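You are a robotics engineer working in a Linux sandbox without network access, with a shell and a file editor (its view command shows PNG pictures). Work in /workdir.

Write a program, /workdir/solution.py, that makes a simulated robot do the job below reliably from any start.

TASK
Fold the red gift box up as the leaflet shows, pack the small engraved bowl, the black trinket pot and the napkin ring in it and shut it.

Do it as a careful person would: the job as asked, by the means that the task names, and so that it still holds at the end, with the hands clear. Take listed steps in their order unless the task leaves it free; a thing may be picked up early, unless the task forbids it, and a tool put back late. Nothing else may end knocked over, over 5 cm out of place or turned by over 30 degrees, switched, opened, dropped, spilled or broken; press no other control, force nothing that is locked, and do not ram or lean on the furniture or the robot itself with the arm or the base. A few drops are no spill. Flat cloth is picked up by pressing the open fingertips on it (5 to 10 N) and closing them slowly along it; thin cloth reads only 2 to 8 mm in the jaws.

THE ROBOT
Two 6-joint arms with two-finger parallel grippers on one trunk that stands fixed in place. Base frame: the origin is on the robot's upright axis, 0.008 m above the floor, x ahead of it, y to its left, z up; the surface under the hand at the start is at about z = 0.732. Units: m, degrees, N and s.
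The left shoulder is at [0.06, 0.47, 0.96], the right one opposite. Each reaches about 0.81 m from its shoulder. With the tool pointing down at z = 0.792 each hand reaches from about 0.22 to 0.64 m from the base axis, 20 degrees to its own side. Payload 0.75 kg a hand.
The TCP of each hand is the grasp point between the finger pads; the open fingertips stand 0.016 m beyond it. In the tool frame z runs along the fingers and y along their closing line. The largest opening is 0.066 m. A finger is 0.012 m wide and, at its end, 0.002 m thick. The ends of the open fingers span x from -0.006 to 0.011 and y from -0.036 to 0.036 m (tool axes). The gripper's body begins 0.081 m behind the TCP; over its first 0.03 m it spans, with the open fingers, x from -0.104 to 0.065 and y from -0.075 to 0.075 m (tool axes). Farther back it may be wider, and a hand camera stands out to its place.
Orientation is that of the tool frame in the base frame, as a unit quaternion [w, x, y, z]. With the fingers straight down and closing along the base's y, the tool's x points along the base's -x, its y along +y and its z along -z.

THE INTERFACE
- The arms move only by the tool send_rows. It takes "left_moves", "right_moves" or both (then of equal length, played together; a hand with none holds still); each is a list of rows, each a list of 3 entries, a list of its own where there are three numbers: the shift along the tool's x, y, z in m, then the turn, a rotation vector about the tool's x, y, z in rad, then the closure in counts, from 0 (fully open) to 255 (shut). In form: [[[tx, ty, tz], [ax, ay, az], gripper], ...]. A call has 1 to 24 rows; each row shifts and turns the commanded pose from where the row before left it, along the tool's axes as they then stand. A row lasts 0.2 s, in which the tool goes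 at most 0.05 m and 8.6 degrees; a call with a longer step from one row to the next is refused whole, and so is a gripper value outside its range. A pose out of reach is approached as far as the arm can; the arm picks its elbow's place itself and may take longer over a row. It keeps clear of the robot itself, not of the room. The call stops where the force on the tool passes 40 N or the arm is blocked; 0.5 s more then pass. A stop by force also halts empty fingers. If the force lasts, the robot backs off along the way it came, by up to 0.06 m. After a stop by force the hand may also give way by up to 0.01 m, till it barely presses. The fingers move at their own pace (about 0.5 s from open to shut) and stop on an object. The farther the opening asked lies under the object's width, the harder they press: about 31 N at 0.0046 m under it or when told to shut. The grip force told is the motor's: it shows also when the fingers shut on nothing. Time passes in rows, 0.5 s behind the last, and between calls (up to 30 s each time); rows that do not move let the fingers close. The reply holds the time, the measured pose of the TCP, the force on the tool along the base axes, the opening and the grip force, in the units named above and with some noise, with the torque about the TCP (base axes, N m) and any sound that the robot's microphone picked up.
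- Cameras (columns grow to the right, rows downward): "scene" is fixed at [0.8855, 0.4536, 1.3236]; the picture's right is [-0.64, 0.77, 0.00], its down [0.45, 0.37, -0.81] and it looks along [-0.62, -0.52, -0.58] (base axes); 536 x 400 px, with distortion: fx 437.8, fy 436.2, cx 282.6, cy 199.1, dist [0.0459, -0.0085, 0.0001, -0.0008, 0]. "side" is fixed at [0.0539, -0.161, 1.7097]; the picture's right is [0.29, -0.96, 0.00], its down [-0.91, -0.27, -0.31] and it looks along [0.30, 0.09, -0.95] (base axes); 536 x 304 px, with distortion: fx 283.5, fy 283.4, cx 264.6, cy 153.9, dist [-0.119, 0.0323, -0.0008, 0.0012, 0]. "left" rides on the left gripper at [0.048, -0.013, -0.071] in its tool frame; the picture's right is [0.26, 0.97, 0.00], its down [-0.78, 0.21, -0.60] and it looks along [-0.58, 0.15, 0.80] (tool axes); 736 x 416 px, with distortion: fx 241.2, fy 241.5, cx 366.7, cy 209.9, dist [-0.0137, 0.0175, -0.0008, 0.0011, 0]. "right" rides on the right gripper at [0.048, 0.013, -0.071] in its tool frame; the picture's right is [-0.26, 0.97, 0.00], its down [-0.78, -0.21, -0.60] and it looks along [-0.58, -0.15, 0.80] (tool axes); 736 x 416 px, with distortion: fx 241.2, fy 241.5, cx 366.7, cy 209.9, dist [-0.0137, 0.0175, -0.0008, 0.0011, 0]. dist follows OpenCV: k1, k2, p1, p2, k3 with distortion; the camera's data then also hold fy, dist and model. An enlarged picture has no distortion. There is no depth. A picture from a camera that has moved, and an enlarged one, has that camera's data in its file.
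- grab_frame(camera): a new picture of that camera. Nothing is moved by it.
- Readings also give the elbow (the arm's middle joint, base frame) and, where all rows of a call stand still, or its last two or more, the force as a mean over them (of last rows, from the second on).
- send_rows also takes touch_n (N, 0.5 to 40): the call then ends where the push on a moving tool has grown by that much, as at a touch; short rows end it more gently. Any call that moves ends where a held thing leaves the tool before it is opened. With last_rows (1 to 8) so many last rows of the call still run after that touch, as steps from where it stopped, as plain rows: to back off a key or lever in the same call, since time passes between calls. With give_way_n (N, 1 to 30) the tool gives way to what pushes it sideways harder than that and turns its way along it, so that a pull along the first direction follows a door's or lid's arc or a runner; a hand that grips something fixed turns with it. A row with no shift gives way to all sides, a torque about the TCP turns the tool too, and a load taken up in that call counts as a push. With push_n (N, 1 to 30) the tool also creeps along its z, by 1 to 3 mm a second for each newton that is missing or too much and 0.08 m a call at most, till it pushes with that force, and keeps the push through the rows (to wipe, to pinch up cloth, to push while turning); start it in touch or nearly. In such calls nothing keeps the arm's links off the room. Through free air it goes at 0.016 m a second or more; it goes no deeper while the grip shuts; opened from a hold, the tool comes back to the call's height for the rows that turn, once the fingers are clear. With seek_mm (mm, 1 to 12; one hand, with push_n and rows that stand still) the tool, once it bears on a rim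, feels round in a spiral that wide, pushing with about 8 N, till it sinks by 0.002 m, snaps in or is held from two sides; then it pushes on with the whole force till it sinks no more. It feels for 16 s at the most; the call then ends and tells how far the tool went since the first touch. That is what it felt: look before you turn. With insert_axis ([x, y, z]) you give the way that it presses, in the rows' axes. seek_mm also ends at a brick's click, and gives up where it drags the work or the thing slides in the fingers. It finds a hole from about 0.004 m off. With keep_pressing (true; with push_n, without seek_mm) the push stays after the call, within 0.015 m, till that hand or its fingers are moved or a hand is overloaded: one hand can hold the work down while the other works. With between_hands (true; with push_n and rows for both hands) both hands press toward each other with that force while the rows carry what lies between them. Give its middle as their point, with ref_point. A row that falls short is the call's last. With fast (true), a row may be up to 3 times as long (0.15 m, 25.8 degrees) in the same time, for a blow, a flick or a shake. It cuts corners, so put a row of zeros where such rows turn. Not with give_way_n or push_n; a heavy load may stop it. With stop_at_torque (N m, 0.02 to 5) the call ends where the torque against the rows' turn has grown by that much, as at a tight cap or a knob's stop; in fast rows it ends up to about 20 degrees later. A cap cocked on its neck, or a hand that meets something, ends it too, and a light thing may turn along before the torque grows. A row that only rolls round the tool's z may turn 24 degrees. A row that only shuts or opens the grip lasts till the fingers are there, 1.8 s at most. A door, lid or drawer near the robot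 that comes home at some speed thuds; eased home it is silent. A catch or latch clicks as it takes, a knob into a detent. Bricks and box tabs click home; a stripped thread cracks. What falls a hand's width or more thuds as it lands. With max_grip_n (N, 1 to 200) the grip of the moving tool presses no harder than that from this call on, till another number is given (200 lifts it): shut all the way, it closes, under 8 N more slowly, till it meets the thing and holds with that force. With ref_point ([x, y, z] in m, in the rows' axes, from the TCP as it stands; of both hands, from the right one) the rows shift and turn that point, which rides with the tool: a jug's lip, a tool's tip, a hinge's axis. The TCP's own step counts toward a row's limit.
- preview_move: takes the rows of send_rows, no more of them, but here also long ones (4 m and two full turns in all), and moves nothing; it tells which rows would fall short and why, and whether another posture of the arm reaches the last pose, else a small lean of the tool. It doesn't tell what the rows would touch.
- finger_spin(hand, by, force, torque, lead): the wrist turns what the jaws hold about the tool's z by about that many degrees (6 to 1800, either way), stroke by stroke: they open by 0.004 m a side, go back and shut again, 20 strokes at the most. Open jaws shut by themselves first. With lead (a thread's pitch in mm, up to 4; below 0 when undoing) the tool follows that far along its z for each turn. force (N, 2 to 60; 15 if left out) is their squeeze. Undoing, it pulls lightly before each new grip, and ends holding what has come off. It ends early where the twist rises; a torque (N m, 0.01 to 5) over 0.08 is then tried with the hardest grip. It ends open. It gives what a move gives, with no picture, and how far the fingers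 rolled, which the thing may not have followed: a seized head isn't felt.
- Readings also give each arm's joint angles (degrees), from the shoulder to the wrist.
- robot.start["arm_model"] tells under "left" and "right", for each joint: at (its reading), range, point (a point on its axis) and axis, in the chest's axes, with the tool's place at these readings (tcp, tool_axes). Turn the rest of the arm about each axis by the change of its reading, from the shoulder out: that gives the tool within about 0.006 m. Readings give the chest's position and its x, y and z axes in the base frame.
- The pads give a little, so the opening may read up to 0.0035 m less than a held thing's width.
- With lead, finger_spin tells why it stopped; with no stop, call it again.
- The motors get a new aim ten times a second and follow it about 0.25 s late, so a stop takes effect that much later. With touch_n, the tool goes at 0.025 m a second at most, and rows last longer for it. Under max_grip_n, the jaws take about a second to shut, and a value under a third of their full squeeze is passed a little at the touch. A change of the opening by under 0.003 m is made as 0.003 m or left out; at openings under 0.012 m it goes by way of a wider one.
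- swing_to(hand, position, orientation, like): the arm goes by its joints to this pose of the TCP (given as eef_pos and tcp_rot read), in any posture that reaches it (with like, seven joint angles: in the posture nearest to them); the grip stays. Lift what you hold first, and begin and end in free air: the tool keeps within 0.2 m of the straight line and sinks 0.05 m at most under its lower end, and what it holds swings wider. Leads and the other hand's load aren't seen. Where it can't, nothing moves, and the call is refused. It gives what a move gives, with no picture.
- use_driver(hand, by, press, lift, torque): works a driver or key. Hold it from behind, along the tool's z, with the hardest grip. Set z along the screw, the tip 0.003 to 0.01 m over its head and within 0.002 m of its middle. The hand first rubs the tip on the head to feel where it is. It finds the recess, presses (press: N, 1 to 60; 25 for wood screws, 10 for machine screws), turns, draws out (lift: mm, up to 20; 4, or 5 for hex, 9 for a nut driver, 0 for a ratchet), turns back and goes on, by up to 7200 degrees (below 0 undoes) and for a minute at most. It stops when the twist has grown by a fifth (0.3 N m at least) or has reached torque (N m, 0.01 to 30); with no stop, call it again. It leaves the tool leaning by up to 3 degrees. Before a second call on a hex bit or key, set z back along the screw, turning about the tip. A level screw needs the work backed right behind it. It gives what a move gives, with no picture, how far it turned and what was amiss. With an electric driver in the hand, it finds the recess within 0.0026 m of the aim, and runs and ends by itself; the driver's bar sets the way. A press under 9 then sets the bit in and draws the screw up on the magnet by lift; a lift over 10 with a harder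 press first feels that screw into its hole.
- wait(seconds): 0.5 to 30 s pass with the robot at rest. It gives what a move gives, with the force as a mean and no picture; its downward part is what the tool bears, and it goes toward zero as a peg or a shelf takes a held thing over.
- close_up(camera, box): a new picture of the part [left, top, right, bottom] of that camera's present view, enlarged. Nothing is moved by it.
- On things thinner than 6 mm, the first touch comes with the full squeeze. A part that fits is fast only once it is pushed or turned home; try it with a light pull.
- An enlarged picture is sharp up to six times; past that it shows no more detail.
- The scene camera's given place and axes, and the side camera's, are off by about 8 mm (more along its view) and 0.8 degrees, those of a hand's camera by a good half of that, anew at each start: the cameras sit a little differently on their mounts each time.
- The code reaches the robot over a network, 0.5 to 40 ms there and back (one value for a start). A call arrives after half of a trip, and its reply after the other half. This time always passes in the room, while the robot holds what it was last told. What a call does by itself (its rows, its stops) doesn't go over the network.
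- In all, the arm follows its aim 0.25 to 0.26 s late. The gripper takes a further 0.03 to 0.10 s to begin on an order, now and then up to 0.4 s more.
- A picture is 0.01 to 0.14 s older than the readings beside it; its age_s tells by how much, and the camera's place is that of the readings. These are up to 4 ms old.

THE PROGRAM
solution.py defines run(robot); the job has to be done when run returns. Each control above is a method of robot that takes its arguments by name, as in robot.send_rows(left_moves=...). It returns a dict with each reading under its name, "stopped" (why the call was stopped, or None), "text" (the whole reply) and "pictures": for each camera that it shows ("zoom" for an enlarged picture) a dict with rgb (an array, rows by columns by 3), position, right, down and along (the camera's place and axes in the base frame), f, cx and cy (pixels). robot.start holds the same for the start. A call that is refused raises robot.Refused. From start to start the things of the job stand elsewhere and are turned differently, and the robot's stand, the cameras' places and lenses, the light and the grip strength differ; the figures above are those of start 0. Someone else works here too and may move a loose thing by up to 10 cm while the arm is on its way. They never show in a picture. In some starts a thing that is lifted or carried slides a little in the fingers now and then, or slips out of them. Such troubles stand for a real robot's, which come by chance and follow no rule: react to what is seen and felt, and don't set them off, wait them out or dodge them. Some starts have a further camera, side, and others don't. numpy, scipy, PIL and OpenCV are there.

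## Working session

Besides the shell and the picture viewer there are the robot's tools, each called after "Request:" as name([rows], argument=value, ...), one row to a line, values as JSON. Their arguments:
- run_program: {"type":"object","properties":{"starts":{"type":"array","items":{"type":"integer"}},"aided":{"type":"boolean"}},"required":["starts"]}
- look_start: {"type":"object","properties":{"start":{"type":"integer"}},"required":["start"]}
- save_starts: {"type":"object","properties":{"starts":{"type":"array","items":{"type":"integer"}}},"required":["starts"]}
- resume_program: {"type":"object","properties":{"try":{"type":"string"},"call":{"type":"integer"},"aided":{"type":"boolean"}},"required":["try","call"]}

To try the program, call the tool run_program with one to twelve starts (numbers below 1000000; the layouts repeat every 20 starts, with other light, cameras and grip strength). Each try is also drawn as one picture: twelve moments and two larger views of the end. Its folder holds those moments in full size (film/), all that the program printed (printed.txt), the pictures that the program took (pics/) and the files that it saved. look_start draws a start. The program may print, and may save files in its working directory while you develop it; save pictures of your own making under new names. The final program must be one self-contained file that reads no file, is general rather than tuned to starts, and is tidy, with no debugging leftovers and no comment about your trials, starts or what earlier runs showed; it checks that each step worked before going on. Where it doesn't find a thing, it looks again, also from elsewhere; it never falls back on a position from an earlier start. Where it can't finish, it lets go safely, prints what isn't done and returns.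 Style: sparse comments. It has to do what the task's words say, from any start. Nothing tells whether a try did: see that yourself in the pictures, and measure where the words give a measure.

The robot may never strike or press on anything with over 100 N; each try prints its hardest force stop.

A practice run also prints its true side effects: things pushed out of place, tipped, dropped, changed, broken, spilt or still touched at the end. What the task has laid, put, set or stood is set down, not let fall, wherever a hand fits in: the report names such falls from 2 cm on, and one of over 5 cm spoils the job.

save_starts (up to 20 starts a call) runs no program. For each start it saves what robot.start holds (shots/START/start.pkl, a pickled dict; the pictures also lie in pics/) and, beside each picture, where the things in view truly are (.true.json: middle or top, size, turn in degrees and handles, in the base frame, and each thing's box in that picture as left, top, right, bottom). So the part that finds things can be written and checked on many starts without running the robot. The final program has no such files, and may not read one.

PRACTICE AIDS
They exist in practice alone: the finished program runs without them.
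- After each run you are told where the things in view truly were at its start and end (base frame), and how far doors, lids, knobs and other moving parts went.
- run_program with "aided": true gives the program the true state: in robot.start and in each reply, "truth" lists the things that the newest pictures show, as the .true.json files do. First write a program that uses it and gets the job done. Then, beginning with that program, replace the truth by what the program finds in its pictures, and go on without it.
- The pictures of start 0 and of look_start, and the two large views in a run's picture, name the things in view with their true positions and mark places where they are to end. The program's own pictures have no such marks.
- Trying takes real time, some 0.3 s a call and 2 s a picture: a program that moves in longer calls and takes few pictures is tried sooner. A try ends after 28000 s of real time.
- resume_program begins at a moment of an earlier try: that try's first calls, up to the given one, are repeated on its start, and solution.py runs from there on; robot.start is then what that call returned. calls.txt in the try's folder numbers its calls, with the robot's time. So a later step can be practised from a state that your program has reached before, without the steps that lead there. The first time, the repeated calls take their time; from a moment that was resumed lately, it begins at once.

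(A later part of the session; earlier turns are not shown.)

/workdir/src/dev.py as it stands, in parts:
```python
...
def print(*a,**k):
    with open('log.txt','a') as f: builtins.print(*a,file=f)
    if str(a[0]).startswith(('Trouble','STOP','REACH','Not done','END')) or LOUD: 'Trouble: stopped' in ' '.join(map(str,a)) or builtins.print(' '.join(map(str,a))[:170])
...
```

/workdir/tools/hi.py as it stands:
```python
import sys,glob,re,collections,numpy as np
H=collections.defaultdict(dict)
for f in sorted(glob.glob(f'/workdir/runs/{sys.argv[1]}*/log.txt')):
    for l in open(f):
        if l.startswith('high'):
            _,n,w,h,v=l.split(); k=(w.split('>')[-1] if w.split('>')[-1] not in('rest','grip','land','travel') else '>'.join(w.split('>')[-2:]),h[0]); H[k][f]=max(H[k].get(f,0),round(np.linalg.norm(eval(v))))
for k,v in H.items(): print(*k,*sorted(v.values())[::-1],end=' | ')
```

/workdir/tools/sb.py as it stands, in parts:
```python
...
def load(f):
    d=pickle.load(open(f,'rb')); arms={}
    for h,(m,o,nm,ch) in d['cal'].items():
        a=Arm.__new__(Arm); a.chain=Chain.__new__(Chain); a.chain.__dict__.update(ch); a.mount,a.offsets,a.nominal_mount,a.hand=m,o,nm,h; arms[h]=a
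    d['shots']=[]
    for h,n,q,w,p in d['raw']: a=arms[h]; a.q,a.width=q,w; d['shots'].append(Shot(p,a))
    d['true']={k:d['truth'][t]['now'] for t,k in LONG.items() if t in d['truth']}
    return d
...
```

Request:
run_program(starts=[514,515,516,517,518,519,620,622,623], aided=true)

```text
start 514: the program ran to its end; ended at 1415 s after 684 calls; force stops 0; side effects: none; picture: runs/113_start514/film.png
truly, at the start (base frame, m): red gift box middle [0.437, 0.097, 0.745], turned -1.0 degrees; small engraved bowl middle [0.596, -0.129, 0.755], turned 17.0 degrees; red gift box inside top [0.437, 0.099, 0.747], turned -1.0 degrees; black trinket pot middle [0.297, -0.114, 0.756], turned -153.0 degrees; napkin ring middle [0.47, -0.234, 0.755], turned -134.0 degrees; lamp arm middle [0.305, -0.77, 0.786], turned 90.0 degrees; lamp arm middle [0.355, -0.77, 0.786], turned 90.0 degrees; red gift box left side middle [0.314, 0.1, 0.745], turned to 0.0 degrees (shut 90.0, open 0.0); lamp arm middle [0.405, -0.77, 0.786], turned 90.0 degrees; red gift box left back ear middle [0.317, 0.212, 0.745], turned to 0.0 degrees (shut 90.0, open 0.0); lamp arm middle [0.455, -0.769, 0.786], turned 90.0 degrees; red gift box back wall middle [0.44, 0.21, 0.745], turned to -0.0 degrees (shut 90.0, open 0.0); red gift box left front ear middle [0.312, -0.013, 0.745], turned to -0.0 degrees (shut 90.0, open 0.0); red gift box front wall middle [0.435, -0.016, 0.745], turned to -0.0 degrees (shut 90.0, open 0.0); lamp arm middle [0.505, -0.769, 0.786], turned 90.0 degrees; red gift box left lid wing middle [0.33, 0.324, 0.745], turned to 0.0 degrees (shut 90.0, open 0.0)
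truly, at the end (base frame, m): red gift box middle [0.389, -0.112, 0.745], turned -1.0 degrees; small engraved bowl middle [0.383, -0.15, 0.758], turned -13.0 degrees; red gift box inside top [0.389, -0.11, 0.747], turned -1.0 degrees; black trinket pot middle [0.438, -0.096, 0.759], turned -155.0 degrees; napkin ring middle [0.339, -0.088, 0.758], turned 1.0 degrees; red gift box wall top middle [0.387, -0.195, 0.798], turned to 92.7 degrees (shut 90.0, open 0.0); red gift box left front ear middle [0.32, -0.194, 0.772], turned to 89.6 degrees (shut 90.0, open 0.0); red gift box front wall middle [0.387, -0.199, 0.772], turned to 89.5 degrees (shut 90.0, open 0.0); red gift box inner wall middle [0.387, -0.192, 0.772], turned to 86.5 degrees (shut 90.0, open 0.0); red gift box lid flap middle [0.387, -0.187, 0.77], turned to 85.4 degrees (shut 90.0, open 0.0); red gift box right front ear middle [0.455, -0.197, 0.772], turned to 89.6 degrees (shut 90.0, open 0.0); red gift box left side middle [0.292, -0.11, 0.772], turned to 89.6 degrees (shut 90.0, open 0.0); red gift box left lid wing middle [0.299, -0.106, 0.774], turned to 93.8 degrees (shut 90.0, open 0.0); red gift box lid middle [0.389, -0.105, 0.795], turned to 94.4 degrees (shut 90.0, open 0.0); red gift box right lid wing middle [0.479, -0.109, 0.774], turned to 95.9 degrees (shut 90.0, open 0.0); red gift box right side middle [0.486, -0.114, 0.772], turned to 89.6 degrees (shut 90.0, open 0.0)
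truly, parts that move: red gift box left side turns from 90 (shut) to 0 (open) degrees: 0 at the start, 0 to 146.7 on the way, 89.6 at the end; red gift box left back ear turns from 90 (shut) to 0 (open) degrees: 0 at the start, -27.9 to 145.8 on the way, 89.5 at the end; red gift box back wall turns from 90 (shut) to 0 (open) degrees: -0 at the start, -1.5 to 90.5 on the way, 87.9 at the end; red gift box left front ear turns from 90 (shut) to 0 (open) degrees: -0 at the start, -27.9 to 144.8 on the way, 89.6 at the end; red gift box front wall turns from 90 (shut) to 0 (open) degrees: -0 at the start, -0 to 90.5 on the way, 89.5 at the end; red gift box left lid wing turns from 90 (shut) to 0 (open) degrees: 0 at the start, 0 to 160.1 on the way, 93.8 at the end; red gift box lid turns from 90 (shut) to 0 (open) degrees: 0 at the start, -1.5 to 94.4 on the way, 94.4 at the end; red gift box lid flap turns from 90 (shut) to 0 (open) degrees: 0 at the start, 0 to 126.8 on the way, 85.4 at the end
END B=88 F=90 K=85 L=94 T=93

start 515: the program ran to its end; ended at 1569 s after 756 calls; force stops 0; side effects: none; picture: runs/113_start515/film.png
truly, at the start (base frame, m): red gift box middle [0.373, -0.013, 0.748], turned -10.0 degrees; small engraved bowl middle [0.391, -0.323, 0.758], turned 83.0 degrees; red gift box inside top [0.373, -0.011, 0.75], turned -10.0 degrees; black trinket pot middle [0.539, -0.314, 0.759], turned 85.0 degrees; napkin ring middle [0.541, -0.225, 0.759], turned -46.0 degrees; red gift box back wall middle [0.394, 0.098, 0.748], turned to -0.0 degrees (shut 90.0, open 0.0); red gift box left side middle [0.252, 0.009, 0.748], turned to 0.0 degrees (shut 90.0, open 0.0); red gift box left back ear middle [0.273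, 0.12, 0.748], turned to 0.0 degrees (shut 90.0, open 0.0); red gift box right side middle [0.494, -0.035, 0.748], turned to 0.0 degrees (shut 90.0, open 0.0); red gift box front wall middle [0.353, -0.125, 0.748], turned to -0.0 degrees (shut 90.0, open 0.0); red gift box right back ear middle [0.514, 0.075, 0.748], turned to 0.0 degrees (shut 90.0, open 0.0); red gift box lid middle [0.413, 0.205, 0.748], turned to 0.0 degrees (shut 90.0, open 0.0); red gift box left front ear middle [0.232, -0.102, 0.748], turned to -0.0 degrees (shut 90.0, open 0.0); red gift box wall top middle [0.347, -0.154, 0.748], turned to -0.0 degrees (shut 90.0, open 0.0); red gift box left lid wing middle [0.303, 0.228, 0.748], turned to 0.0 degrees (shut 90.0, open 0.0); red gift box right front ear middle [0.474, -0.146, 0.748], turned to -0.0 degrees (shut 90.0, open 0.0)
truly, at the end (base frame, m): red gift box middle [0.38, -0.114, 0.748], turned -1.0 degrees; small engraved bowl middle [0.385, -0.147, 0.761], turned 168.0 degrees; red gift box inside top [0.38, -0.112, 0.75], turned -1.0 degrees; black trinket pot middle [0.333, -0.09, 0.762], turned 40.0 degrees; napkin ring middle [0.439, -0.089, 0.762], turned 150.0 degrees; red gift box wall top middle [0.379, -0.198, 0.801], turned to 92.7 degrees (shut 90.0, open 0.0); red gift box left front ear middle [0.312, -0.196, 0.775], turned to 89.6 degrees (shut 90.0, open 0.0); red gift box front wall middle [0.379, -0.201, 0.775], turned to 89.5 degrees (shut 90.0, open 0.0); red gift box inner wall middle [0.379, -0.194, 0.775], turned to 86.5 degrees (shut 90.0, open 0.0); red gift box lid flap middle [0.379, -0.189, 0.778], turned to 87.1 degrees (shut 90.0, open 0.0); red gift box right front ear middle [0.446, -0.199, 0.775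], turned to 89.6 degrees (shut 90.0, open 0.0); red gift box left lid wing middle [0.29, -0.109, 0.78], turned to 94.2 degrees (shut 90.0, open 0.0); red gift box left side middle [0.284, -0.112, 0.775], turned to 89.8 degrees (shut 90.0, open 0.0); red gift box lid middle [0.381, -0.107, 0.801], turned to 92.6 degrees (shut 90.0, open 0.0); red gift box right lid wing middle [0.471, -0.112, 0.78], turned to 94.5 degrees (shut 90.0, open 0.0); red gift box right side middle [0.477, -0.116, 0.775], turned to 89.6 degrees (shut 90.0, open 0.0)
truly, parts that move: red gift box back wall turns from 90 (shut) to 0 (open) degrees: -0 at the start, -0.3 to 90.5 on the way, 87.6 at the end; red gift box left side turns from 90 (shut) to 0 (open) degrees: 0 at the start, 0 to 146.8 on the way, 89.8 at the end; red gift box left back ear turns from 90 (shut) to 0 (open) degrees: 0 at the start, -27.9 to 155.4 on the way, 89.5 at the end; red gift box right side turns from 90 (shut) to 0 (open) degrees: 0 at the start, 0 to 144.6 on the way, 89.6 at the end; red gift box front wall turns from 90 (shut) to 0 (open) degrees: -0 at the start, -0 to 90.6 on the way, 89.5 at the end; red gift box right back ear turns from 90 (shut) to 0 (open) degrees: 0 at the start, -23.1 to 146.6 on the way, 89.5 at the end; red gift box lid turns from 90 (shut) to 0 (open) degrees: 0 at the start, -1.1 to 92.9 on the way, 92.6 at the end; red gift box left front ear turns from 90 (shut) to 0 (open) degrees: -0 at the start, -27.9 to 148.2 on the way, 89.6 at the end
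REACH left hand row 1 (row 1: the arm would meet the robot's body; short by 0.006 m and 1.0 degrees)
Trouble: a pose was out of reach
Trouble: a thing isn't where it was
END B=88 F=90 K=87 L=93 T=93

start 516: the program ran to its end; ended at 1439 s after 696 calls; force stops 0; side effects: none; picture: runs/113_start516/film.png
truly, at the start (base frame, m): red gift box middle [0.346, 0.193, 0.745], turned -2.0 degrees; small engraved bowl middle [0.309, -0.2, 0.755], turned -93.0 degrees; red gift box inside top [0.346, 0.195, 0.747], turned -2.0 degrees; black trinket pot middle [0.556, -0.229, 0.756], turned 6.0 degrees; napkin ring middle [0.494, -0.062, 0.757], turned -151.0 degrees; red gift box front wall middle [0.342, 0.08, 0.745], turned to -0.0 degrees (shut 90.0, open 0.0); red gift box left side middle [0.223, 0.197, 0.745], turned to 0.0 degrees (shut 90.0, open 0.0); red gift box wall top middle [0.341, 0.05, 0.745], turned to -0.0 degrees (shut 90.0, open 0.0); red gift box left front ear middle [0.219, 0.085, 0.745], turned to -0.0 degrees (shut 90.0, open 0.0); red gift box inner wall middle [0.34, 0.021, 0.745], turned to -0.0 degrees (shut 90.0, open 0.0); red gift box back wall middle [0.35, 0.306, 0.745], turned to -0.0 degrees (shut 90.0, open 0.0); red gift box right side middle [0.469, 0.189, 0.745], turned to 0.0 degrees (shut 90.0, open 0.0); red gift box right front ear middle [0.465, 0.076, 0.745], turned to -0.0 degrees (shut 90.0, open 0.0); red gift box left back ear middle [0.227, 0.31, 0.745], turned to 0.0 degrees (shut 90.0, open 0.0); red gift box right back ear middle [0.473, 0.301, 0.745], turned to 0.0 degrees (shut 90.0, open 0.0); red gift box lid middle [0.354, 0.414, 0.745], turned to 0.0 degrees (shut 90.0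, open 0.0)
truly, at the end (base frame, m): red gift box middle [0.38, -0.109, 0.745], turned 0.0 degrees; small engraved bowl middle [0.381, -0.138, 0.758], turned 2.0 degrees; red gift box inside top [0.38, -0.107, 0.747], turned 0.0 degrees; black trinket pot middle [0.332, -0.079, 0.759], turned -39.0 degrees; napkin ring middle [0.425, -0.081, 0.76], turned -122.0 degrees; red gift box wall top middle [0.38, -0.192, 0.798], turned to 92.9 degrees (shut 90.0, open 0.0); red gift box left front ear middle [0.312, -0.192, 0.772], turned to 89.6 degrees (shut 90.0, open 0.0); red gift box front wall middle [0.38, -0.196, 0.772], turned to 89.5 degrees (shut 90.0, open 0.0); red gift box inner wall middle [0.38, -0.189, 0.772], turned to 86.3 degrees (shut 90.0, open 0.0); red gift box lid flap middle [0.38, -0.184, 0.769], turned to 85.6 degrees (shut 90.0, open 0.0); red gift box right front ear middle [0.447, -0.193, 0.772], turned to 89.6 degrees (shut 90.0, open 0.0); red gift box left side middle [0.283, -0.109, 0.772], turned to 89.6 degrees (shut 90.0, open 0.0); red gift box left lid wing middle [0.289, -0.104, 0.774], turned to 92.2 degrees (shut 90.0, open 0.0); red gift box lid middle [0.38, -0.102, 0.795], turned to 94.2 degrees (shut 90.0, open 0.0); red gift box right lid wing middle [0.47, -0.105, 0.774], turned to 93.8 degrees (shut 90.0, open 0.0); red gift box right side middle [0.476, -0.109, 0.772], turned to 89.6 degrees (shut 90.0, open 0.0)
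truly, parts that move: red gift box front wall turns from 90 (shut) to 0 (open) degrees: -0 at the start, -0 to 90.5 on the way, 89.5 at the end; red gift box left side turns from 90 (shut) to 0 (open) degrees: 0 at the start, 0 to 146.2 on the way, 89.6 at the end; red gift box wall top turns from 90 (shut) to 0 (open) degrees: -0 at the start, -1 to 97.7 on the way, 92.9 at the end; red gift box left front ear turns from 90 (shut) to 0 (open) degrees: -0 at the start, -27.8 to 148.6 on the way, 89.6 at the end; red gift box inner wall turns from 90 (shut) to 0 (open) degrees: -0 at the start, -0 to 110.9 on the way, 86.3 at the end; red gift box back wall turns from 90 (shut) to 0 (open) degrees: -0 at the start, -0.9 to 90.5 on the way, 88.1 at the end; red gift box right side turns from 90 (shut) to 0 (open) degrees: 0 at the start, 0 to 143 on the way, 89.6 at the end; red gift box right front ear turns from 90 (shut) to 0 (open) degrees: -0 at the start, -18.7 to 150.2 on the way, 89.6 at the end
STOP 368 fold_front>roll_front row 1 (right hand): the held thing left the tool
END B=88 F=90 K=86 L=94 T=93

start 517: the program ran to its end; ended at 1459 s after 719 calls; force stops 0; side effects: none; picture: runs/113_start517/film.png
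truly, at the start (base frame, m): red gift box middle [0.443, 0.056, 0.749], turned 3.0 degrees; small engraved bowl middle [0.28, -0.258, 0.76], turned -167.0 degrees; red gift box inside top [0.443, 0.058, 0.75], turned 3.0 degrees; black trinket pot middle [0.314, -0.156, 0.759], turned -75.0 degrees; napkin ring middle [0.606, -0.182, 0.76], turned -163.0 degrees; red gift box left side middle [0.32, 0.049, 0.749], turned to 0.0 degrees (shut 90.0, open 0.0); red gift box left back ear middle [0.314, 0.161, 0.749], turned to 0.0 degrees (shut 90.0, open 0.0); red gift box left front ear middle [0.327, -0.063, 0.749], turned to -0.0 degrees (shut 90.0, open 0.0); red gift box inner wall middle [0.453, -0.116, 0.749], turned to -0.0 degrees (shut 90.0, open 0.0); red gift box back wall middle [0.436, 0.169, 0.749], turned to -0.0 degrees (shut 90.0, open 0.0); red gift box front wall middle [0.45, -0.057, 0.749], turned to -0.0 degrees (shut 90.0, open 0.0); red gift box wall top middle [0.452, -0.087, 0.749], turned to -0.0 degrees (shut 90.0, open 0.0); red gift box left lid wing middle [0.317, 0.274, 0.749], turned to 0.0 degrees (shut 90.0, open 0.0); red gift box right front ear middle [0.573, -0.049, 0.749], turned to -0.0 degrees (shut 90.0, open 0.0); red gift box lid middle [0.43, 0.277, 0.749], turned to 0.0 degrees (shut 90.0, open 0.0); red gift box right side middle [0.566, 0.063, 0.749], turned to 0.0 degrees (shut 90.0, open 0.0)
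truly, at the end (base frame, m): red gift box middle [0.381, -0.101, 0.749], turned 0.0 degrees; small engraved bowl middle [0.378, -0.132, 0.763], turned 176.0 degrees; red gift box inside top [0.381, -0.099, 0.75], turned 0.0 degrees; black trinket pot middle [0.332, -0.083, 0.762], turned -120.0 degrees; napkin ring middle [0.431, -0.079, 0.763], turned -177.0 degrees; red gift box wall top middle [0.381, -0.185, 0.801], turned to 93.6 degrees (shut 90.0, open 0.0); red gift box left front ear middle [0.314, -0.184, 0.775], turned to 89.6 degrees (shut 90.0, open 0.0); red gift box front wall middle [0.381, -0.188, 0.775], turned to 89.5 degrees (shut 90.0, open 0.0); red gift box inner wall middle [0.381, -0.181, 0.775], turned to 85.6 degrees (shut 90.0, open 0.0); red gift box lid flap middle [0.381, -0.176, 0.774], turned to 85.6 degrees (shut 90.0, open 0.0); red gift box right front ear middle [0.449, -0.184, 0.775], turned to 89.6 degrees (shut 90.0, open 0.0); red gift box left side middle [0.285, -0.101, 0.775], turned to 90.4 degrees (shut 90.0, open 0.0); red gift box lid middle [0.381, -0.094, 0.799], turned to 94.1 degrees (shut 90.0, open 0.0); red gift box left lid wing middle [0.292, -0.097, 0.778], turned to 97.1 degrees (shut 90.0, open 0.0); red gift box right lid wing middle [0.471, -0.097, 0.778], turned to 96.8 degrees (shut 90.0, open 0.0); red gift box right side middle [0.478, -0.101, 0.775], turned to 89.6 degrees (shut 90.0, open 0.0)
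truly, parts that move: red gift box left side turns from 90 (shut) to 0 (open) degrees: 0 at the start, 0 to 147.5 on the way, 90.4 at the end; red gift box left back ear turns from 90 (shut) to 0 (open) degrees: 0 at the start, -29.4 to 147.5 on the way, 89.5 at the end; red gift box left front ear turns from 90 (shut) to 0 (open) degrees: -0 at the start, -29.5 to 148.6 on the way, 89.6 at the end; red gift box inner wall turns from 90 (shut) to 0 (open) degrees: -0 at the start, -0 to 99.7 on the way, 85.6 at the end; red gift box back wall turns from 90 (shut) to 0 (open) degrees: -0 at the start, -1.2 to 90.5 on the way, 87.8 at the end; red gift box front wall turns from 90 (shut) to 0 (open) degrees: -0 at the start, -0 to 90.5 on the way, 89.5 at the end; red gift box wall top turns from 90 (shut) to 0 (open) degrees: -0 at the start, -2.1 to 103.9 on the way, 93.6 at the end; red gift box left lid wing turns from 90 (shut) to 0 (open) degrees: 0 at the start, 0 to 164.7 on the way, 97.1 at the end
END B=88 F=90 K=86 L=94 T=94

start 518: the program ran to its end; ended at 1401 s after 683 calls; force stops 0; side effects: none; picture: runs/113_start518/film.png
truly, at the start (base frame, m): red gift box middle [0.325, 0.139, 0.738], turned 7.0 degrees; small engraved bowl middle [0.333, -0.304, 0.747], turned 157.0 degrees; red gift box inside top [0.324, 0.14, 0.739], turned 7.0 degrees; black trinket pot middle [0.314, -0.172, 0.748], turned 27.0 degrees; napkin ring middle [0.423, -0.162, 0.749], turned 107.0 degrees; red gift box front wall middle [0.338, 0.026, 0.738], turned to -0.0 degrees (shut 90.0, open 0.0); red gift box wall top middle [0.342, -0.004, 0.738], turned to -0.0 degrees (shut 90.0, open 0.0); red gift box right side middle [0.447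, 0.153, 0.738], turned to 0.0 degrees (shut 90.0, open 0.0); red gift box inner wall middle [0.346, -0.033, 0.738], turned to -0.0 degrees (shut 90.0, open 0.0); red gift box left side middle [0.202, 0.124, 0.738], turned to 0.0 degrees (shut 90.0, open 0.0); red gift box right front ear middle [0.46, 0.042, 0.738], turned to -0.0 degrees (shut 90.0, open 0.0); red gift box left front ear middle [0.216, 0.012, 0.738], turned to -0.0 degrees (shut 90.0, open 0.0); red gift box back wall middle [0.311, 0.251, 0.738], turned to -0.0 degrees (shut 90.0, open 0.0); red gift box right back ear middle [0.433, 0.265, 0.738], turned to 0.0 degrees (shut 90.0, open 0.0); red gift box left back ear middle [0.189, 0.235, 0.738], turned to 0.0 degrees (shut 90.0, open 0.0); leaflet middle [0.641, 0.178, 0.869], turned -107.0 degrees
truly, at the end (base frame, m): red gift box middle [0.372, -0.095, 0.738], turned -3.0 degrees; small engraved bowl middle [0.372, -0.127, 0.75], turned -133.0 degrees; red gift box inside top [0.372, -0.093, 0.739], turned -3.0 degrees; black trinket pot middle [0.325, -0.063, 0.751], turned -17.0 degrees; napkin ring middle [0.422, -0.071, 0.752], turned -73.0 degrees; red gift box wall top middle [0.368, -0.178, 0.791], turned to 92.7 degrees (shut 90.0, open 0.0); red gift box left front ear middle [0.301, -0.175, 0.764], turned to 89.6 degrees (shut 90.0, open 0.0); red gift box front wall middle [0.368, -0.182, 0.765], turned to 89.5 degrees (shut 90.0, open 0.0); red gift box inner wall middle [0.368, -0.174, 0.764], turned to 86.5 degrees (shut 90.0, open 0.0); red gift box lid flap middle [0.368, -0.17, 0.762], turned to 85.2 degrees (shut 90.0, open 0.0); red gift box right front ear middle [0.435, -0.182, 0.765], turned to 89.6 degrees (shut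 90.0, open 0.0); red gift box lid middle [0.373, -0.088, 0.788], turned to 94.5 degrees (shut 90.0, open 0.0); red gift box left side middle [0.276, -0.09, 0.765], turned to 90.0 degrees (shut 90.0, open 0.0); red gift box left lid wing middle [0.283, -0.086, 0.767], turned to 96.5 degrees (shut 90.0, open 0.0); red gift box right lid wing middle [0.462, -0.095, 0.767], turned to 95.1 degrees (shut 90.0, open 0.0); red gift box right side middle [0.469, -0.1, 0.765], turned to 89.7 degrees (shut 90.0, open 0.0)
truly, parts that move: red gift box front wall turns from 90 (shut) to 0 (open) degrees: -0 at the start, -0 to 90.5 on the way, 89.5 at the end; red gift box wall top turns from 90 (shut) to 0 (open) degrees: -0 at the start, -0 to 97.4 on the way, 92.7 at the end; red gift box right side turns from 90 (shut) to 0 (open) degrees: 0 at the start, 0 to 145.3 on the way, 89.7 at the end; red gift box inner wall turns from 90 (shut) to 0 (open) degrees: -0 at the start, -0 to 99.5 on the way, 86.5 at the end; red gift box left side turns from 90 (shut) to 0 (open) degrees: 0 at the start, 0 to 146.9 on the way, 90 at the end; red gift box right front ear turns from 90 (shut) to 0 (open) degrees: -0 at the start, -25.1 to 150 on the way, 89.6 at the end; red gift box left front ear turns from 90 (shut) to 0 (open) degrees: -0 at the start, -28 to 144.4 on the way, 89.6 at the end; red gift box back wall turns from 90 (shut) to 0 (open) degrees: -0 at the start, -1.6 to 90.5 on the way, 87.8 at the end
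Trouble: a thing isn't where it was
END B=88 F=90 K=85 L=94 T=93

start 519: the program ran to its end; ended at 1378 s after 669 calls; force stops 0; side effects: none; picture: runs/113_start519/film.png
truly, at the start (base frame, m): red gift box middle [0.258, 0.208, 0.735], turned 4.0 degrees; small engraved bowl middle [0.463, -0.005, 0.745], turned -161.0 degrees; red gift box inside top [0.257, 0.21, 0.736], turned 4.0 degrees; black trinket pot middle [0.371, -0.173, 0.745], turned -134.0 degrees; napkin ring middle [0.316, -0.088, 0.745], turned 36.0 degrees; red gift box right side middle [0.38, 0.217, 0.735], turned to 0.0 degrees (shut 90.0, open 0.0); red gift box right front ear middle [0.389, 0.105, 0.735], turned to -0.0 degrees (shut 90.0, open 0.0); red gift box inner wall middle [0.271, 0.036, 0.735], turned to -0.0 degrees (shut 90.0, open 0.0); red gift box wall top middle [0.268, 0.065, 0.735], turned to -0.0 degrees (shut 90.0, open 0.0); red gift box front wall middle [0.266, 0.095, 0.735], turned to -0.0 degrees (shut 90.0, open 0.0); red gift box right back ear middle [0.372, 0.329, 0.735], turned to 0.0 degrees (shut 90.0, open 0.0); leaflet middle [0.646, 0.223, 0.866], turned -87.0 degrees; red gift box back wall middle [0.249, 0.321, 0.735], turned to -0.0 degrees (shut 90.0, open 0.0); red gift box left front ear middle [0.143, 0.087, 0.735], turned to -0.0 degrees (shut 90.0, open 0.0); red gift box left side middle [0.135, 0.199, 0.735], turned to 0.0 degrees (shut 90.0, open 0.0); red gift box right lid wing middle [0.353, 0.441, 0.735], turned to 0.0 degrees (shut 90.0, open 0.0)
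truly, at the end (base frame, m): red gift box middle [0.38, -0.11, 0.735], turned -2.0 degrees; small engraved bowl middle [0.381, -0.134, 0.748], turned 93.0 degrees; red gift box inside top [0.38, -0.109, 0.736], turned -2.0 degrees; black trinket pot middle [0.435, -0.085, 0.748], turned -163.0 degrees; napkin ring middle [0.335, -0.082, 0.748], turned -9.0 degrees; red gift box wall top middle [0.377, -0.194, 0.788], turned to 92.0 degrees (shut 90.0, open 0.0); red gift box left front ear middle [0.31, -0.192, 0.761], turned to 89.6 degrees (shut 90.0, open 0.0); red gift box front wall middle [0.377, -0.197, 0.762], turned to 89.5 degrees (shut 90.0, open 0.0); red gift box lid flap middle [0.377, -0.186, 0.77], turned to 88.6 degrees (shut 90.0, open 0.0); red gift box inner wall middle [0.377, -0.19, 0.762], turned to 87.2 degrees (shut 90.0, open 0.0); red gift box right front ear middle [0.444, -0.196, 0.762], turned to 89.6 degrees (shut 90.0, open 0.0); red gift box left lid wing middle [0.29, -0.104, 0.77], turned to 96.4 degrees (shut 90.0, open 0.0); red gift box left side middle [0.283, -0.107, 0.762], turned to 90.1 degrees (shut 90.0, open 0.0); red gift box lid middle [0.38, -0.103, 0.79], turned to 90.9 degrees (shut 90.0, open 0.0); lamp arm middle [0.285, -0.679, 0.775], turned 94.0 degrees; lamp arm middle [0.335, -0.676, 0.775], turned 94.0 degrees
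truly, parts that move: red gift box right side turns from 90 (shut) to 0 (open) degrees: 0 at the start, 0 to 145.9 on the way, 89.6 at the end; red gift box right front ear turns from 90 (shut) to 0 (open) degrees: -0 at the start, -26.7 to 150.2 on the way, 89.6 at the end; red gift box inner wall turns from 90 (shut) to 0 (open) degrees: -0 at the start, -0 to 103 on the way, 87.2 at the end; red gift box wall top turns from 90 (shut) to 0 (open) degrees: -0 at the start, -1.1 to 101.8 on the way, 92 at the end; red gift box front wall turns from 90 (shut) to 0 (open) degrees: -0 at the start, -0 to 90.6 on the way, 89.5 at the end; red gift box right back ear turns from 90 (shut) to 0 (open) degrees: 0 at the start, -26.6 to 149.6 on the way, 89.5 at the end; red gift box back wall turns from 90 (shut) to 0 (open) degrees: -0 at the start, -1 to 90.5 on the way, 87.5 at the end; red gift box left front ear turns from 90 (shut) to 0 (open) degrees: -0 at the start, -27.9 to 145.8 on the way, 89.6 at the end
END B=88 F=90 K=89 L=91 T=92

start 620: the program ran to its end; ended at 1379 s after 663 calls; force stops 0; side effects: none; picture: runs/113_start620/film.png
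truly, at the start (base frame, m): red gift box middle [0.295, 0.002, 0.733], turned -30.0 degrees; small engraved bowl middle [0.301, -0.364, 0.745], turned 70.0 degrees; red gift box inside top [0.295, 0.003, 0.735], turned -30.0 degrees; black trinket pot middle [0.313, -0.259, 0.744], turned -58.0 degrees; napkin ring middle [0.485, -0.27, 0.744], turned -1.0 degrees; red gift box front wall middle [0.238, -0.096, 0.733], turned to -0.0 degrees (shut 90.0, open 0.0); red gift box back wall middle [0.351, 0.1, 0.733], turned to -0.0 degrees (shut 90.0, open 0.0); red gift box right side middle [0.401, -0.06, 0.733], turned to 0.0 degrees (shut 90.0, open 0.0); red gift box left side middle [0.188, 0.063, 0.733], turned to 0.0 degrees (shut 90.0, open 0.0); red gift box wall top middle [0.223, -0.122, 0.733], turned to -0.0 degrees (shut 90.0, open 0.0); red gift box right front ear middle [0.345, -0.157, 0.733], turned to -0.0 degrees (shut 90.0, open 0.0); red gift box left front ear middle [0.132, -0.034, 0.733], turned to -0.0 degrees (shut 90.0, open 0.0); red gift box inner wall middle [0.208, -0.148, 0.733], turned to -0.0 degrees (shut 90.0, open 0.0); red gift box right back ear middle [0.457, 0.038, 0.733], turned to 0.0 degrees (shut 90.0, open 0.0); red gift box left back ear middle [0.244, 0.161, 0.733], turned to 0.0 degrees (shut 90.0, open 0.0); red gift box lid middle [0.405, 0.193, 0.733], turned to 0.0 degrees (shut 90.0, open 0.0)
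truly, at the end (base frame, m): red gift box middle [0.383, -0.111, 0.733], turned -2.0 degrees; small engraved bowl middle [0.389, -0.143, 0.748], turned 46.0 degrees; red gift box inside top [0.383, -0.11, 0.735], turned -2.0 degrees; black trinket pot middle [0.438, -0.079, 0.747], turned -44.0 degrees; napkin ring middle [0.341, -0.08, 0.747], turned -46.0 degrees; red gift box wall top middle [0.38, -0.195, 0.786], turned to 92.1 degrees (shut 90.0, open 0.0); red gift box front wall middle [0.38, -0.198, 0.76], turned to 89.5 degrees (shut 90.0, open 0.0); red gift box inner wall middle [0.38, -0.191, 0.76], turned to 87.1 degrees (shut 90.0, open 0.0); red gift box lid flap middle [0.381, -0.186, 0.761], turned to 86.3 degrees (shut 90.0, open 0.0); red gift box right front ear middle [0.448, -0.197, 0.76], turned to 89.6 degrees (shut 90.0, open 0.0); red gift box left side middle [0.287, -0.108, 0.76], turned to 89.9 degrees (shut 90.0, open 0.0); red gift box left lid wing middle [0.292, -0.104, 0.764], turned to 91.9 degrees (shut 90.0, open 0.0); red gift box lid middle [0.383, -0.104, 0.785], turned to 93.5 degrees (shut 90.0, open 0.0); red gift box right lid wing middle [0.475, -0.11, 0.764], turned to 92.0 degrees (shut 90.0, open 0.0); red gift box right side middle [0.48, -0.115, 0.76], turned to 89.6 degrees (shut 90.0, open 0.0); red gift box left back ear middle [0.319, -0.025, 0.76], turned to 89.5 degrees (shut 90.0, open 0.0)
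truly, parts that move: red gift box front wall turns from 90 (shut) to 0 (open) degrees: -0 at the start, -0 to 90.6 on the way, 89.5 at the end; red gift box back wall turns from 90 (shut) to 0 (open) degrees: -0 at the start, -1.4 to 90.5 on the way, 87.7 at the end; red gift box right side turns from 90 (shut) to 0 (open) degrees: 0 at the start, 0 to 143.8 on the way, 89.6 at the end; red gift box left side turns from 90 (shut) to 0 (open) degrees: 0 at the start, 0 to 146.6 on the way, 89.9 at the end; red gift box wall top turns from 90 (shut) to 0 (open) degrees: -0 at the start, -0 to 104.1 on the way, 92.1 at the end; red gift box right front ear turns from 90 (shut) to 0 (open) degrees: -0 at the start, -21 to 150 on the way, 89.6 at the end; red gift box left front ear turns from 90 (shut) to 0 (open) degrees: -0 at the start, -27.9 to 144.3 on the way, 89.6 at the end; red gift box inner wall turns from 90 (shut) to 0 (open) degrees: -0 at the start, -0 to 110.7 on the way, 87.1 at the end
END B=88 F=90 K=86 L=94 T=92

start 622: the program ran to its end; ended at 1415 s after 687 calls; force stops 0; side effects: none; picture: runs/113_start622/film.png
truly, at the start (base frame, m): red gift box middle [0.28, 0.073, 0.733], turned 25.0 degrees; small engraved bowl middle [0.276, -0.232, 0.744], turned -70.0 degrees; red gift box inside top [0.28, 0.074, 0.735], turned 25.0 degrees; black trinket pot middle [0.346, -0.168, 0.744], turned -177.0 degrees; napkin ring middle [0.534, -0.166, 0.744], turned -121.0 degrees; red gift box right side middle [0.391, 0.126, 0.733], turned to 0.0 degrees (shut 90.0, open 0.0); red gift box right front ear middle [0.44, 0.024, 0.733], turned to -0.0 degrees (shut 90.0, open 0.0); red gift box front wall middle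 [0.329, -0.029, 0.733], turned to -0.0 degrees (shut 90.0, open 0.0); red gift box inner wall middle [0.354, -0.083, 0.733], turned to -0.0 degrees (shut 90.0, open 0.0); red gift box right back ear middle [0.343, 0.227, 0.733], turned to 0.0 degrees (shut 90.0, open 0.0); red gift box back wall middle [0.232, 0.175, 0.733], turned to -0.0 degrees (shut 90.0, open 0.0); red gift box wall top middle [0.342, -0.056, 0.733], turned to -0.0 degrees (shut 90.0, open 0.0); red gift box left side middle [0.169, 0.02, 0.733], turned to 0.0 degrees (shut 90.0, open 0.0); red gift box left front ear middle [0.218, -0.082, 0.733], turned to -0.0 degrees (shut 90.0, open 0.0); red gift box lid middle [0.185, 0.273, 0.733], turned to -0.0 degrees (shut 90.0, open 0.0); red gift box right lid wing middle [0.285, 0.324, 0.733], turned to 0.0 degrees (shut 90.0, open 0.0)
truly, at the end (base frame, m): red gift box middle [0.378, -0.113, 0.733], turned 0.0 degrees; small engraved bowl middle [0.381, -0.146, 0.747], turned -86.0 degrees; red gift box inside top [0.378, -0.111, 0.735], turned 0.0 degrees; black trinket pot middle [0.332, -0.094, 0.747], turned 140.0 degrees; napkin ring middle [0.429, -0.091, 0.747], turned -137.0 degrees; red gift box wall top middle [0.378, -0.197, 0.786], turned to 93.8 degrees (shut 90.0, open 0.0); red gift box left front ear middle [0.31, -0.196, 0.76], turned to 89.6 degrees (shut 90.0, open 0.0); red gift box front wall middle [0.378, -0.2, 0.76], turned to 89.5 degrees (shut 90.0, open 0.0); red gift box inner wall middle [0.378, -0.193, 0.76], turned to 85.4 degrees (shut 90.0, open 0.0); red gift box lid flap middle [0.378, -0.188, 0.758], turned to 85.2 degrees (shut 90.0, open 0.0); red gift box right front ear middle [0.445, -0.196, 0.76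], turned to 89.6 degrees (shut 90.0, open 0.0); red gift box left side middle [0.281, -0.113, 0.76], turned to 89.8 degrees (shut 90.0, open 0.0); red gift box left lid wing middle [0.286, -0.109, 0.762], turned to 89.8 degrees (shut 90.0, open 0.0); red gift box lid middle [0.378, -0.106, 0.783], turned to 94.6 degrees (shut 90.0, open 0.0); red gift box right lid wing middle [0.468, -0.109, 0.762], turned to 93.5 degrees (shut 90.0, open 0.0); red gift box right side middle [0.474, -0.113, 0.76], turned to 89.7 degrees (shut 90.0, open 0.0)
truly, parts that move: red gift box right side turns from 90 (shut) to 0 (open) degrees: 0 at the start, 0 to 145.3 on the way, 89.7 at the end; red gift box right front ear turns from 90 (shut) to 0 (open) degrees: -0 at the start, -25 to 150.6 on the way, 89.6 at the end; red gift box front wall turns from 90 (shut) to 0 (open) degrees: -0 at the start, -0 to 90.5 on the way, 89.5 at the end; red gift box inner wall turns from 90 (shut) to 0 (open) degrees: -0 at the start, -0.1 to 97.8 on the way, 85.4 at the end; red gift box right back ear turns from 90 (shut) to 0 (open) degrees: 0 at the start, -25 to 152.4 on the way, 89.5 at the end; red gift box back wall turns from 90 (shut) to 0 (open) degrees: -0 at the start, -1.6 to 90.5 on the way, 87.8 at the end; red gift box wall top turns from 90 (shut) to 0 (open) degrees: -0 at the start, -0 to 102.8 on the way, 93.8 at the end; red gift box left side turns from 90 (shut) to 0 (open) degrees: 0 at the start, 0 to 146.6 on the way, 89.8 at the end
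END B=88 F=90 K=85 L=95 T=94

start 623: the program ran to its end; ended at 1386 s after 666 calls; force stops 0; side effects: none; picture: runs/113_start623/film.png
truly, at the start (base frame, m): red gift box middle [0.365, 0.044, 0.741], turned 23.0 degrees; small engraved bowl middle [0.287, -0.183, 0.751], turned -107.0 degrees; red gift box inside top [0.364, 0.046, 0.742], turned 23.0 degrees; black trinket pot middle [0.549, -0.193, 0.751], turned -62.0 degrees; napkin ring middle [0.323, -0.278, 0.751], turned -165.0 degrees; red gift box left front ear middle [0.295, -0.107, 0.741], turned to -0.0 degrees (shut 90.0, open 0.0); red gift box inner wall middle [0.432, -0.115, 0.741], turned to -0.0 degrees (shut 90.0, open 0.0); red gift box wall top middle [0.42, -0.088, 0.741], turned to -0.0 degrees (shut 90.0, open 0.0); red gift box front wall middle [0.409, -0.06, 0.741], turned to -0.0 degrees (shut 90.0, open 0.0); red gift box back wall middle [0.321, 0.149, 0.741], turned to -0.0 degrees (shut 90.0, open 0.0); red gift box left side middle [0.251, -0.003, 0.741], turned to 0.0 degrees (shut 90.0, open 0.0); red gift box right side middle [0.478, 0.092, 0.741], turned to 0.0 degrees (shut 90.0, open 0.0); red gift box left back ear middle [0.208, 0.1, 0.741], turned to 0.0 degrees (shut 90.0, open 0.0); red gift box right back ear middle [0.434, 0.196, 0.741], turned to 0.0 degrees (shut 90.0, open 0.0); red gift box right front ear middle [0.522, -0.012, 0.741], turned to -0.0 degrees (shut 90.0, open 0.0); red gift box lid middle [0.279, 0.248, 0.741], turned to -0.0 degrees (shut 90.0, open 0.0)
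truly, at the end (base frame, m): red gift box middle [0.394, -0.101, 0.741], turned 0.0 degrees; small engraved bowl middle [0.394, -0.136, 0.754], turned -35.0 degrees; red gift box inside top [0.394, -0.1, 0.742], turned 0.0 degrees; black trinket pot middle [0.34, -0.075, 0.754], turned -62.0 degrees; napkin ring middle [0.441, -0.078, 0.754], turned 164.0 degrees; red gift box wall top middle [0.395, -0.185, 0.794], turned to 92.1 degrees (shut 90.0, open 0.0); red gift box left front ear middle [0.327, -0.185, 0.767], turned to 89.6 degrees (shut 90.0, open 0.0); red gift box front wall middle [0.395, -0.188, 0.768], turned to 89.5 degrees (shut 90.0, open 0.0); red gift box inner wall middle [0.394, -0.181, 0.768], turned to 87.2 degrees (shut 90.0, open 0.0); red gift box lid flap middle [0.394, -0.177, 0.771], turned to 87.0 degrees (shut 90.0, open 0.0); red gift box right front ear middle [0.462, -0.185, 0.768], turned to 89.6 degrees (shut 90.0, open 0.0); red gift box left lid wing middle [0.303, -0.098, 0.773], turned to 92.2 degrees (shut 90.0, open 0.0); red gift box left side middle [0.298, -0.102, 0.768], turned to 90.0 degrees (shut 90.0, open 0.0); red gift box lid middle [0.394, -0.094, 0.793], turned to 92.7 degrees (shut 90.0, open 0.0); red gift box right lid wing middle [0.485, -0.097, 0.773], turned to 92.6 degrees (shut 90.0, open 0.0); red gift box right side middle [0.491, -0.101, 0.768], turned to 89.6 degrees (shut 90.0, open 0.0)
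truly, parts that move: red gift box left front ear turns from 90 (shut) to 0 (open) degrees: -0 at the start, -21.2 to 146.6 on the way, 89.6 at the end; red gift box inner wall turns from 90 (shut) to 0 (open) degrees: -0 at the start, -0 to 99.4 on the way, 87.2 at the end; red gift box wall top turns from 90 (shut) to 0 (open) degrees: -0 at the start, -0.5 to 105.6 on the way, 92.1 at the end; red gift box front wall turns from 90 (shut) to 0 (open) degrees: -0 at the start, -0.1 to 90.6 on the way, 89.5 at the end; red gift box back wall turns from 90 (shut) to 0 (open) degrees: -0 at the start, -0.9 to 90.5 on the way, 87.6 at the end; red gift box left side turns from 90 (shut) to 0 (open) degrees: 0 at the start, 0 to 143.8 on the way, 90 at the end; red gift box right side turns from 90 (shut) to 0 (open) degrees: 0 at the start, 0 to 144.8 on the way, 89.6 at the end; red gift box left back ear turns from 90 (shut) to 0 (open) degrees: 0 at the start, -21.1 to 147.3 on the way, 89.5 at the end
END B=88 F=90 K=87 L=93 T=92
```

```bash
cd /workdir; grep -B5 -A3 "REACH" runs/113_start515/log.txt | cut -c1-150; grep -B5 -A2 "REACH" runs/105_start411/log.txt | cut -c1-150; for s in 515 518; do grep -B3 -A2 "thing isn" runs/113_start$s/log.txt | cut -c1-150; done; python3 tools/hi.py 113
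```

```text
314 see 0.97 386,-5,748y1 F17 T50 I17 | F=15 I=12 T=58
327 see 0.95 384,-4,748y0 F18 T49 I17 | box=381,-13,748y-1 fS=86
342 rolled r[17,-78,15] e[-3,0,-1] F[-1,-2,6][1,4,6] w30 | F=89 I=60 T=97 fFE=90 fS=90 nFE=90 nS=90
345 rocked r[17,-83,14] e[0,0,0] F[-3,-4,17][9,11,-4] w8 | F=90 I=109 T=72 box=381,-14,748y-1 fS=88 nS=89
355 rest l[-75,-62,32] e[-2,21,-25] F[-6,5,-1][6,-6,18] w0 r[15,-85,14] e[-2,-2,1] F[-2,-2,15][0,5,0] w9 | I=106 T=74 box=380,-15,748y-2 nS=88
REACH left hand row 1 (row 1: the arm would meet the robot's body; short by 0.006 m and 1.0 degrees)
Trouble: a pose was out of reach
370 see 0.80 370,-4,748y-1 F90 T62 I22 nFE84 fFE85 | I=102 T=77 box=366,-14,748y-2 fS=89
374 see 0.81 370,-5,748y-1 T62 I22 nFE84 fFE85 | 
464 see 0.91 386,-98,742y-0  | 
high 475 fold_flap>lift_flap>lift_flap right 0,-2,33
lifted near_wing 17
high 476 fold_flap>hold_and_see>look>view right 1,-2,34
481 see 0.92 383,-102,742y0  | box=376,-106,742y0 nW=20
REACH left hand row 11 (row 11: the arm would meet the robot's body; short by 0.011 m and 0.0 degrees)
Trouble: a pose was out of reach
492 see 0.95 377,-125,742y1  | box=369,-128,742y0
rims 2 0.73@341,-86r27
rims 1 0.75@479,-373r29 0.31@533,-426r18
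rims 1 0.29@434,-391r26
Trouble: a thing isn't where it was
670 see 0.91 387,-108,748y-0 B38 L3 | bowl=422,-410,758
rims 2 0.73@340,-86r27
rims 1 0.60@333,-303r26
rims 1 0.70@315,-173r27
rims 1
Trouble: a thing isn't where it was
rims 7 0.86@402,-372r26 0.84@428,-164r20 0.70@262,-194r28 0.36@454,28r22 0.31@226,2r23
rims 1 0.70@259,-196r27
lift_flap r 36 36 36 34 33 | seat_tabs l 37 37 36 34 34 33 | rest>rest l 38 35 35 34 34 34 34 33 | seat_tabs>grip l 38 36 35 35 34 | view l 33 | lift_flap l 36 36 33 33 | view r 36 | hold>land r 34 | 
```

```bash
cd /workdir && sed -n '/^374 see/,/== 8/p' runs/113_start515/log.txt | cut -c1-190; for f in runs/11[23]_start*/log.txt runs/105_*/log.txt; do echo "$(dirname $f | cut -c15-) $(grep -c ' rest ' $f) $(grep 'rocked' $f | head -1 | cut -d' ' -f3) $(sed -n '/rocked/,$p' $f | grep ' rest ' | head -1 | cut -d' ' -f3-5,7 )"; done
```

```text
374 see 0.81 370,-5,748y-1 T62 I22 nFE84 fFE85 | 
382 see 0.83 387,-9,748y-0 T62 I23 nFE83 fFE84 | I=101 T=78 box=384,-19,748y-2 nS=90
388 see 0.78 390,-10,748y-0 F87 T65 I32 nFE81 fFE84 | I=100 T=79 box=384,-19,748y-1
401 see 0.65 387,-8,748y0 F89 T64 I31 nFE79 fFE80 | I=99 T=80 box=383,-18,748y-1 fS=90 nS=91
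SOUND heard: click, click
415 rolled r[21,-79,16] e[1,-1,0] F[-1,-1,-1][1,1,3] w30 | fS=89 nS=89
418 rocked r[22,-84,14] e[0,0,0] F[0,0,-4][5,6,-1] w8 | T=81 box=384,-17,748y-1
high 427 fold_front>seat_tabs>seat_tabs left 6,-12,30
high 428 fold_front>seat_tabs>seat_tabs>rest>rest left 6,-13,31
428 rest l[-76,-78,55] e[-3,4,-2] F[0,0,-22][6,-13,31] w0 r[20,-83,14] e[-2,1,-1] F[0,-1,1][5,9,-5] w9 | I=88 T=92 box=383,-16,748y-2 fS=90 nS=90
437 see 0.66 385,-4,748y-1 F90 T90 I90 nFE76 fFE78 | I=86 T=93 box=381,-14,748y-2 nBE=84
KEEP 08 437
== 8 squaring the back ears
501 2 r[23,-82,27] l[-74,-77,56] e[-1,4,-1] F[1,-2,-25][6,-16,26] r[23,-80,32]
508 2 r[23,-81,25] l[-74,-73,55] e[-1,7,-2] F[-1,-1,-23][5,-13,26] r[23,-79,30]
510 2 r[19,-83,16] l[-74,-79,55] e[-1,2,-2] F[0,0,-21][6,-13,29] r[18,-82,15]
511 2 r[22,-81,23] l[-75,-75,57] e[-2,4,-1] F[2,-4,-26][2,-2,22] r[24,-79,31]
512 1 r[16,-84,15] l[-75,-79,55] e[-3,4,-2] F[-2,4,-15][5,-11,30] r[15,-85,15]
513 2 r[22,-81,24] l[-74,-75,57] e[-1,4,0] F[-1,0,-23][3,-6,22] r[24,-80,31]
514 3 r[18,-83,18] l[-72,-78,55] e[1,5,-2] F[-2,1,-16][8,-16,29] r[17,-85,18]
515 2 r[17,-83,14] l[-75,-62,32] e[-2,21,-25] F[-6,5,-1][6,-6,18] r[15,-85,14]
516 3 r[22,-81,24] l[-74,-75,56] e[-1,4,-1] F[1,-3,-27][5,-11,24] r[22,-80,31]
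517 1 r[19,-83,14] l[-75,-77,53] e[-2,5,-4] F[-3,4,-17][8,-19,32] r[19,-84,14]
518 1 r[16,-83,15] l[-75,-78,54] e[-2,5,-3] F[-2,2,-18][3,-6,33] r[12,-85,16]
519 2 r[21,-83,14] l[-74,-79,53] e[-1,2,-4] F[0,-1,-29][6,-14,29] r[21,-82,12]
620 2 r[22,-83,15] l[-74,-78,53] e[-1,4,-4] F[-1,1,-21][8,-18,25] r[22,-82,13]
622 1 r[18,-84,15] l[-78,-80,54] e[-5,4,-3] F[-2,4,-21][6,-14,31] r[17,-88,14]
623 1 r[17,-84,16] l[-75,-82,53] e[-2,2,-4] F[3,-4,-32][6,-14,27] r[15,-85,15]
400 2 r[23,-82,26] l[-74,-77,56] e[-1,3,-1] F[0,-2,-28][7,-15,26] r[24,-80,31]
401 2 r[21,-82,24] l[-73,-78,58] e[0,2,1] F[2,-4,-30][5,-11,23] r[22,-81,29]
403 1 r[21,-82,23] l[-75,-76,55] e[-2,3,-2] F[3,-5,-34][3,-10,22] r[22,-80,31]
405 2 r[21,-82,16] l[-74,-75,55] e[-1,4,-2] F[2,-5,-33][4,-12,26] r[22,-79,22]
408 2 r[16,-83,18] l[-72,-77,54] e[1,6,-3] F[-3,2,-14][6,-14,31] r[13,-86,18]
411 1 r[17,-84,14] l[-75,-81,54] e[-3,3,-3] F[-1,2,-20][6,-15,32] r[15,-86,13]
414 1 r[17,-84,14] l[-73,-79,55] e[0,5,-2] F[-3,3,-16][6,-12,30] r[16,-86,14]
427 2 r[21,-82,23] l[-74,-75,56] e[-1,5,-1] F[1,-3,-25][3,-6,23] r[20,-81,28]
```

```bash
cd /workdir; sed -n '80,$p' tools/dry.py; python3 - <<'E'
import json,glob,numpy as np
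R=[]
for n in range(20):
    d={}
    for f in sorted(glob.glob(f'/workdir/shots/{n}/pics/*.true.json')):
        for t in json.load(open(f))['things']: d.setdefault(t['name'],t)
    R+=[d[k]['centre'][:2] for k in ('small engraved bowl','black trinket pot','napkin ring') if k in d]
R=np.array(R); print(len(R),R.min(0),R.max(0)); r=np.linalg.norm(R-[.06,-.47],axis=1); print(np.sort(r)[[0,1,2,-3,-2,-1]], R[np.argsort(r)[-3:]])
E
```

```text
    G['Arm'].lead_to=orig
    lim={'cplate':32,'plate':24,'body':16,'reach':22,'roll':8,'pitch':15,'ands':25,'leaf':15}
    for tag,L in m.log.items():
        out=' '.join(f'{k}={abs(v)*1000:.0f}' if 'xmax' in k else f'{k}={v*1000:.0f}' for k,v in L.items() if v*1000<lim.get(k[1:],-540 if 'xmax' in k else 5 if tag[2] else -1))
        if out: print(n,*tag,':',out)
    print(n,'rows',m.rows)
if __name__=='__main__':
    for n in eval(sys.argv[1]): dry(n,len(sys.argv)<3)
60 [ 0.232 -0.364] [ 0.62  -0.005]
[0.26328122 0.30543903 0.3055225  0.65832059 0.66263489 0.68414107] [[ 0.579 -0.065]
 [ 0.607 -0.096]
 [ 0.62  -0.077]]
```

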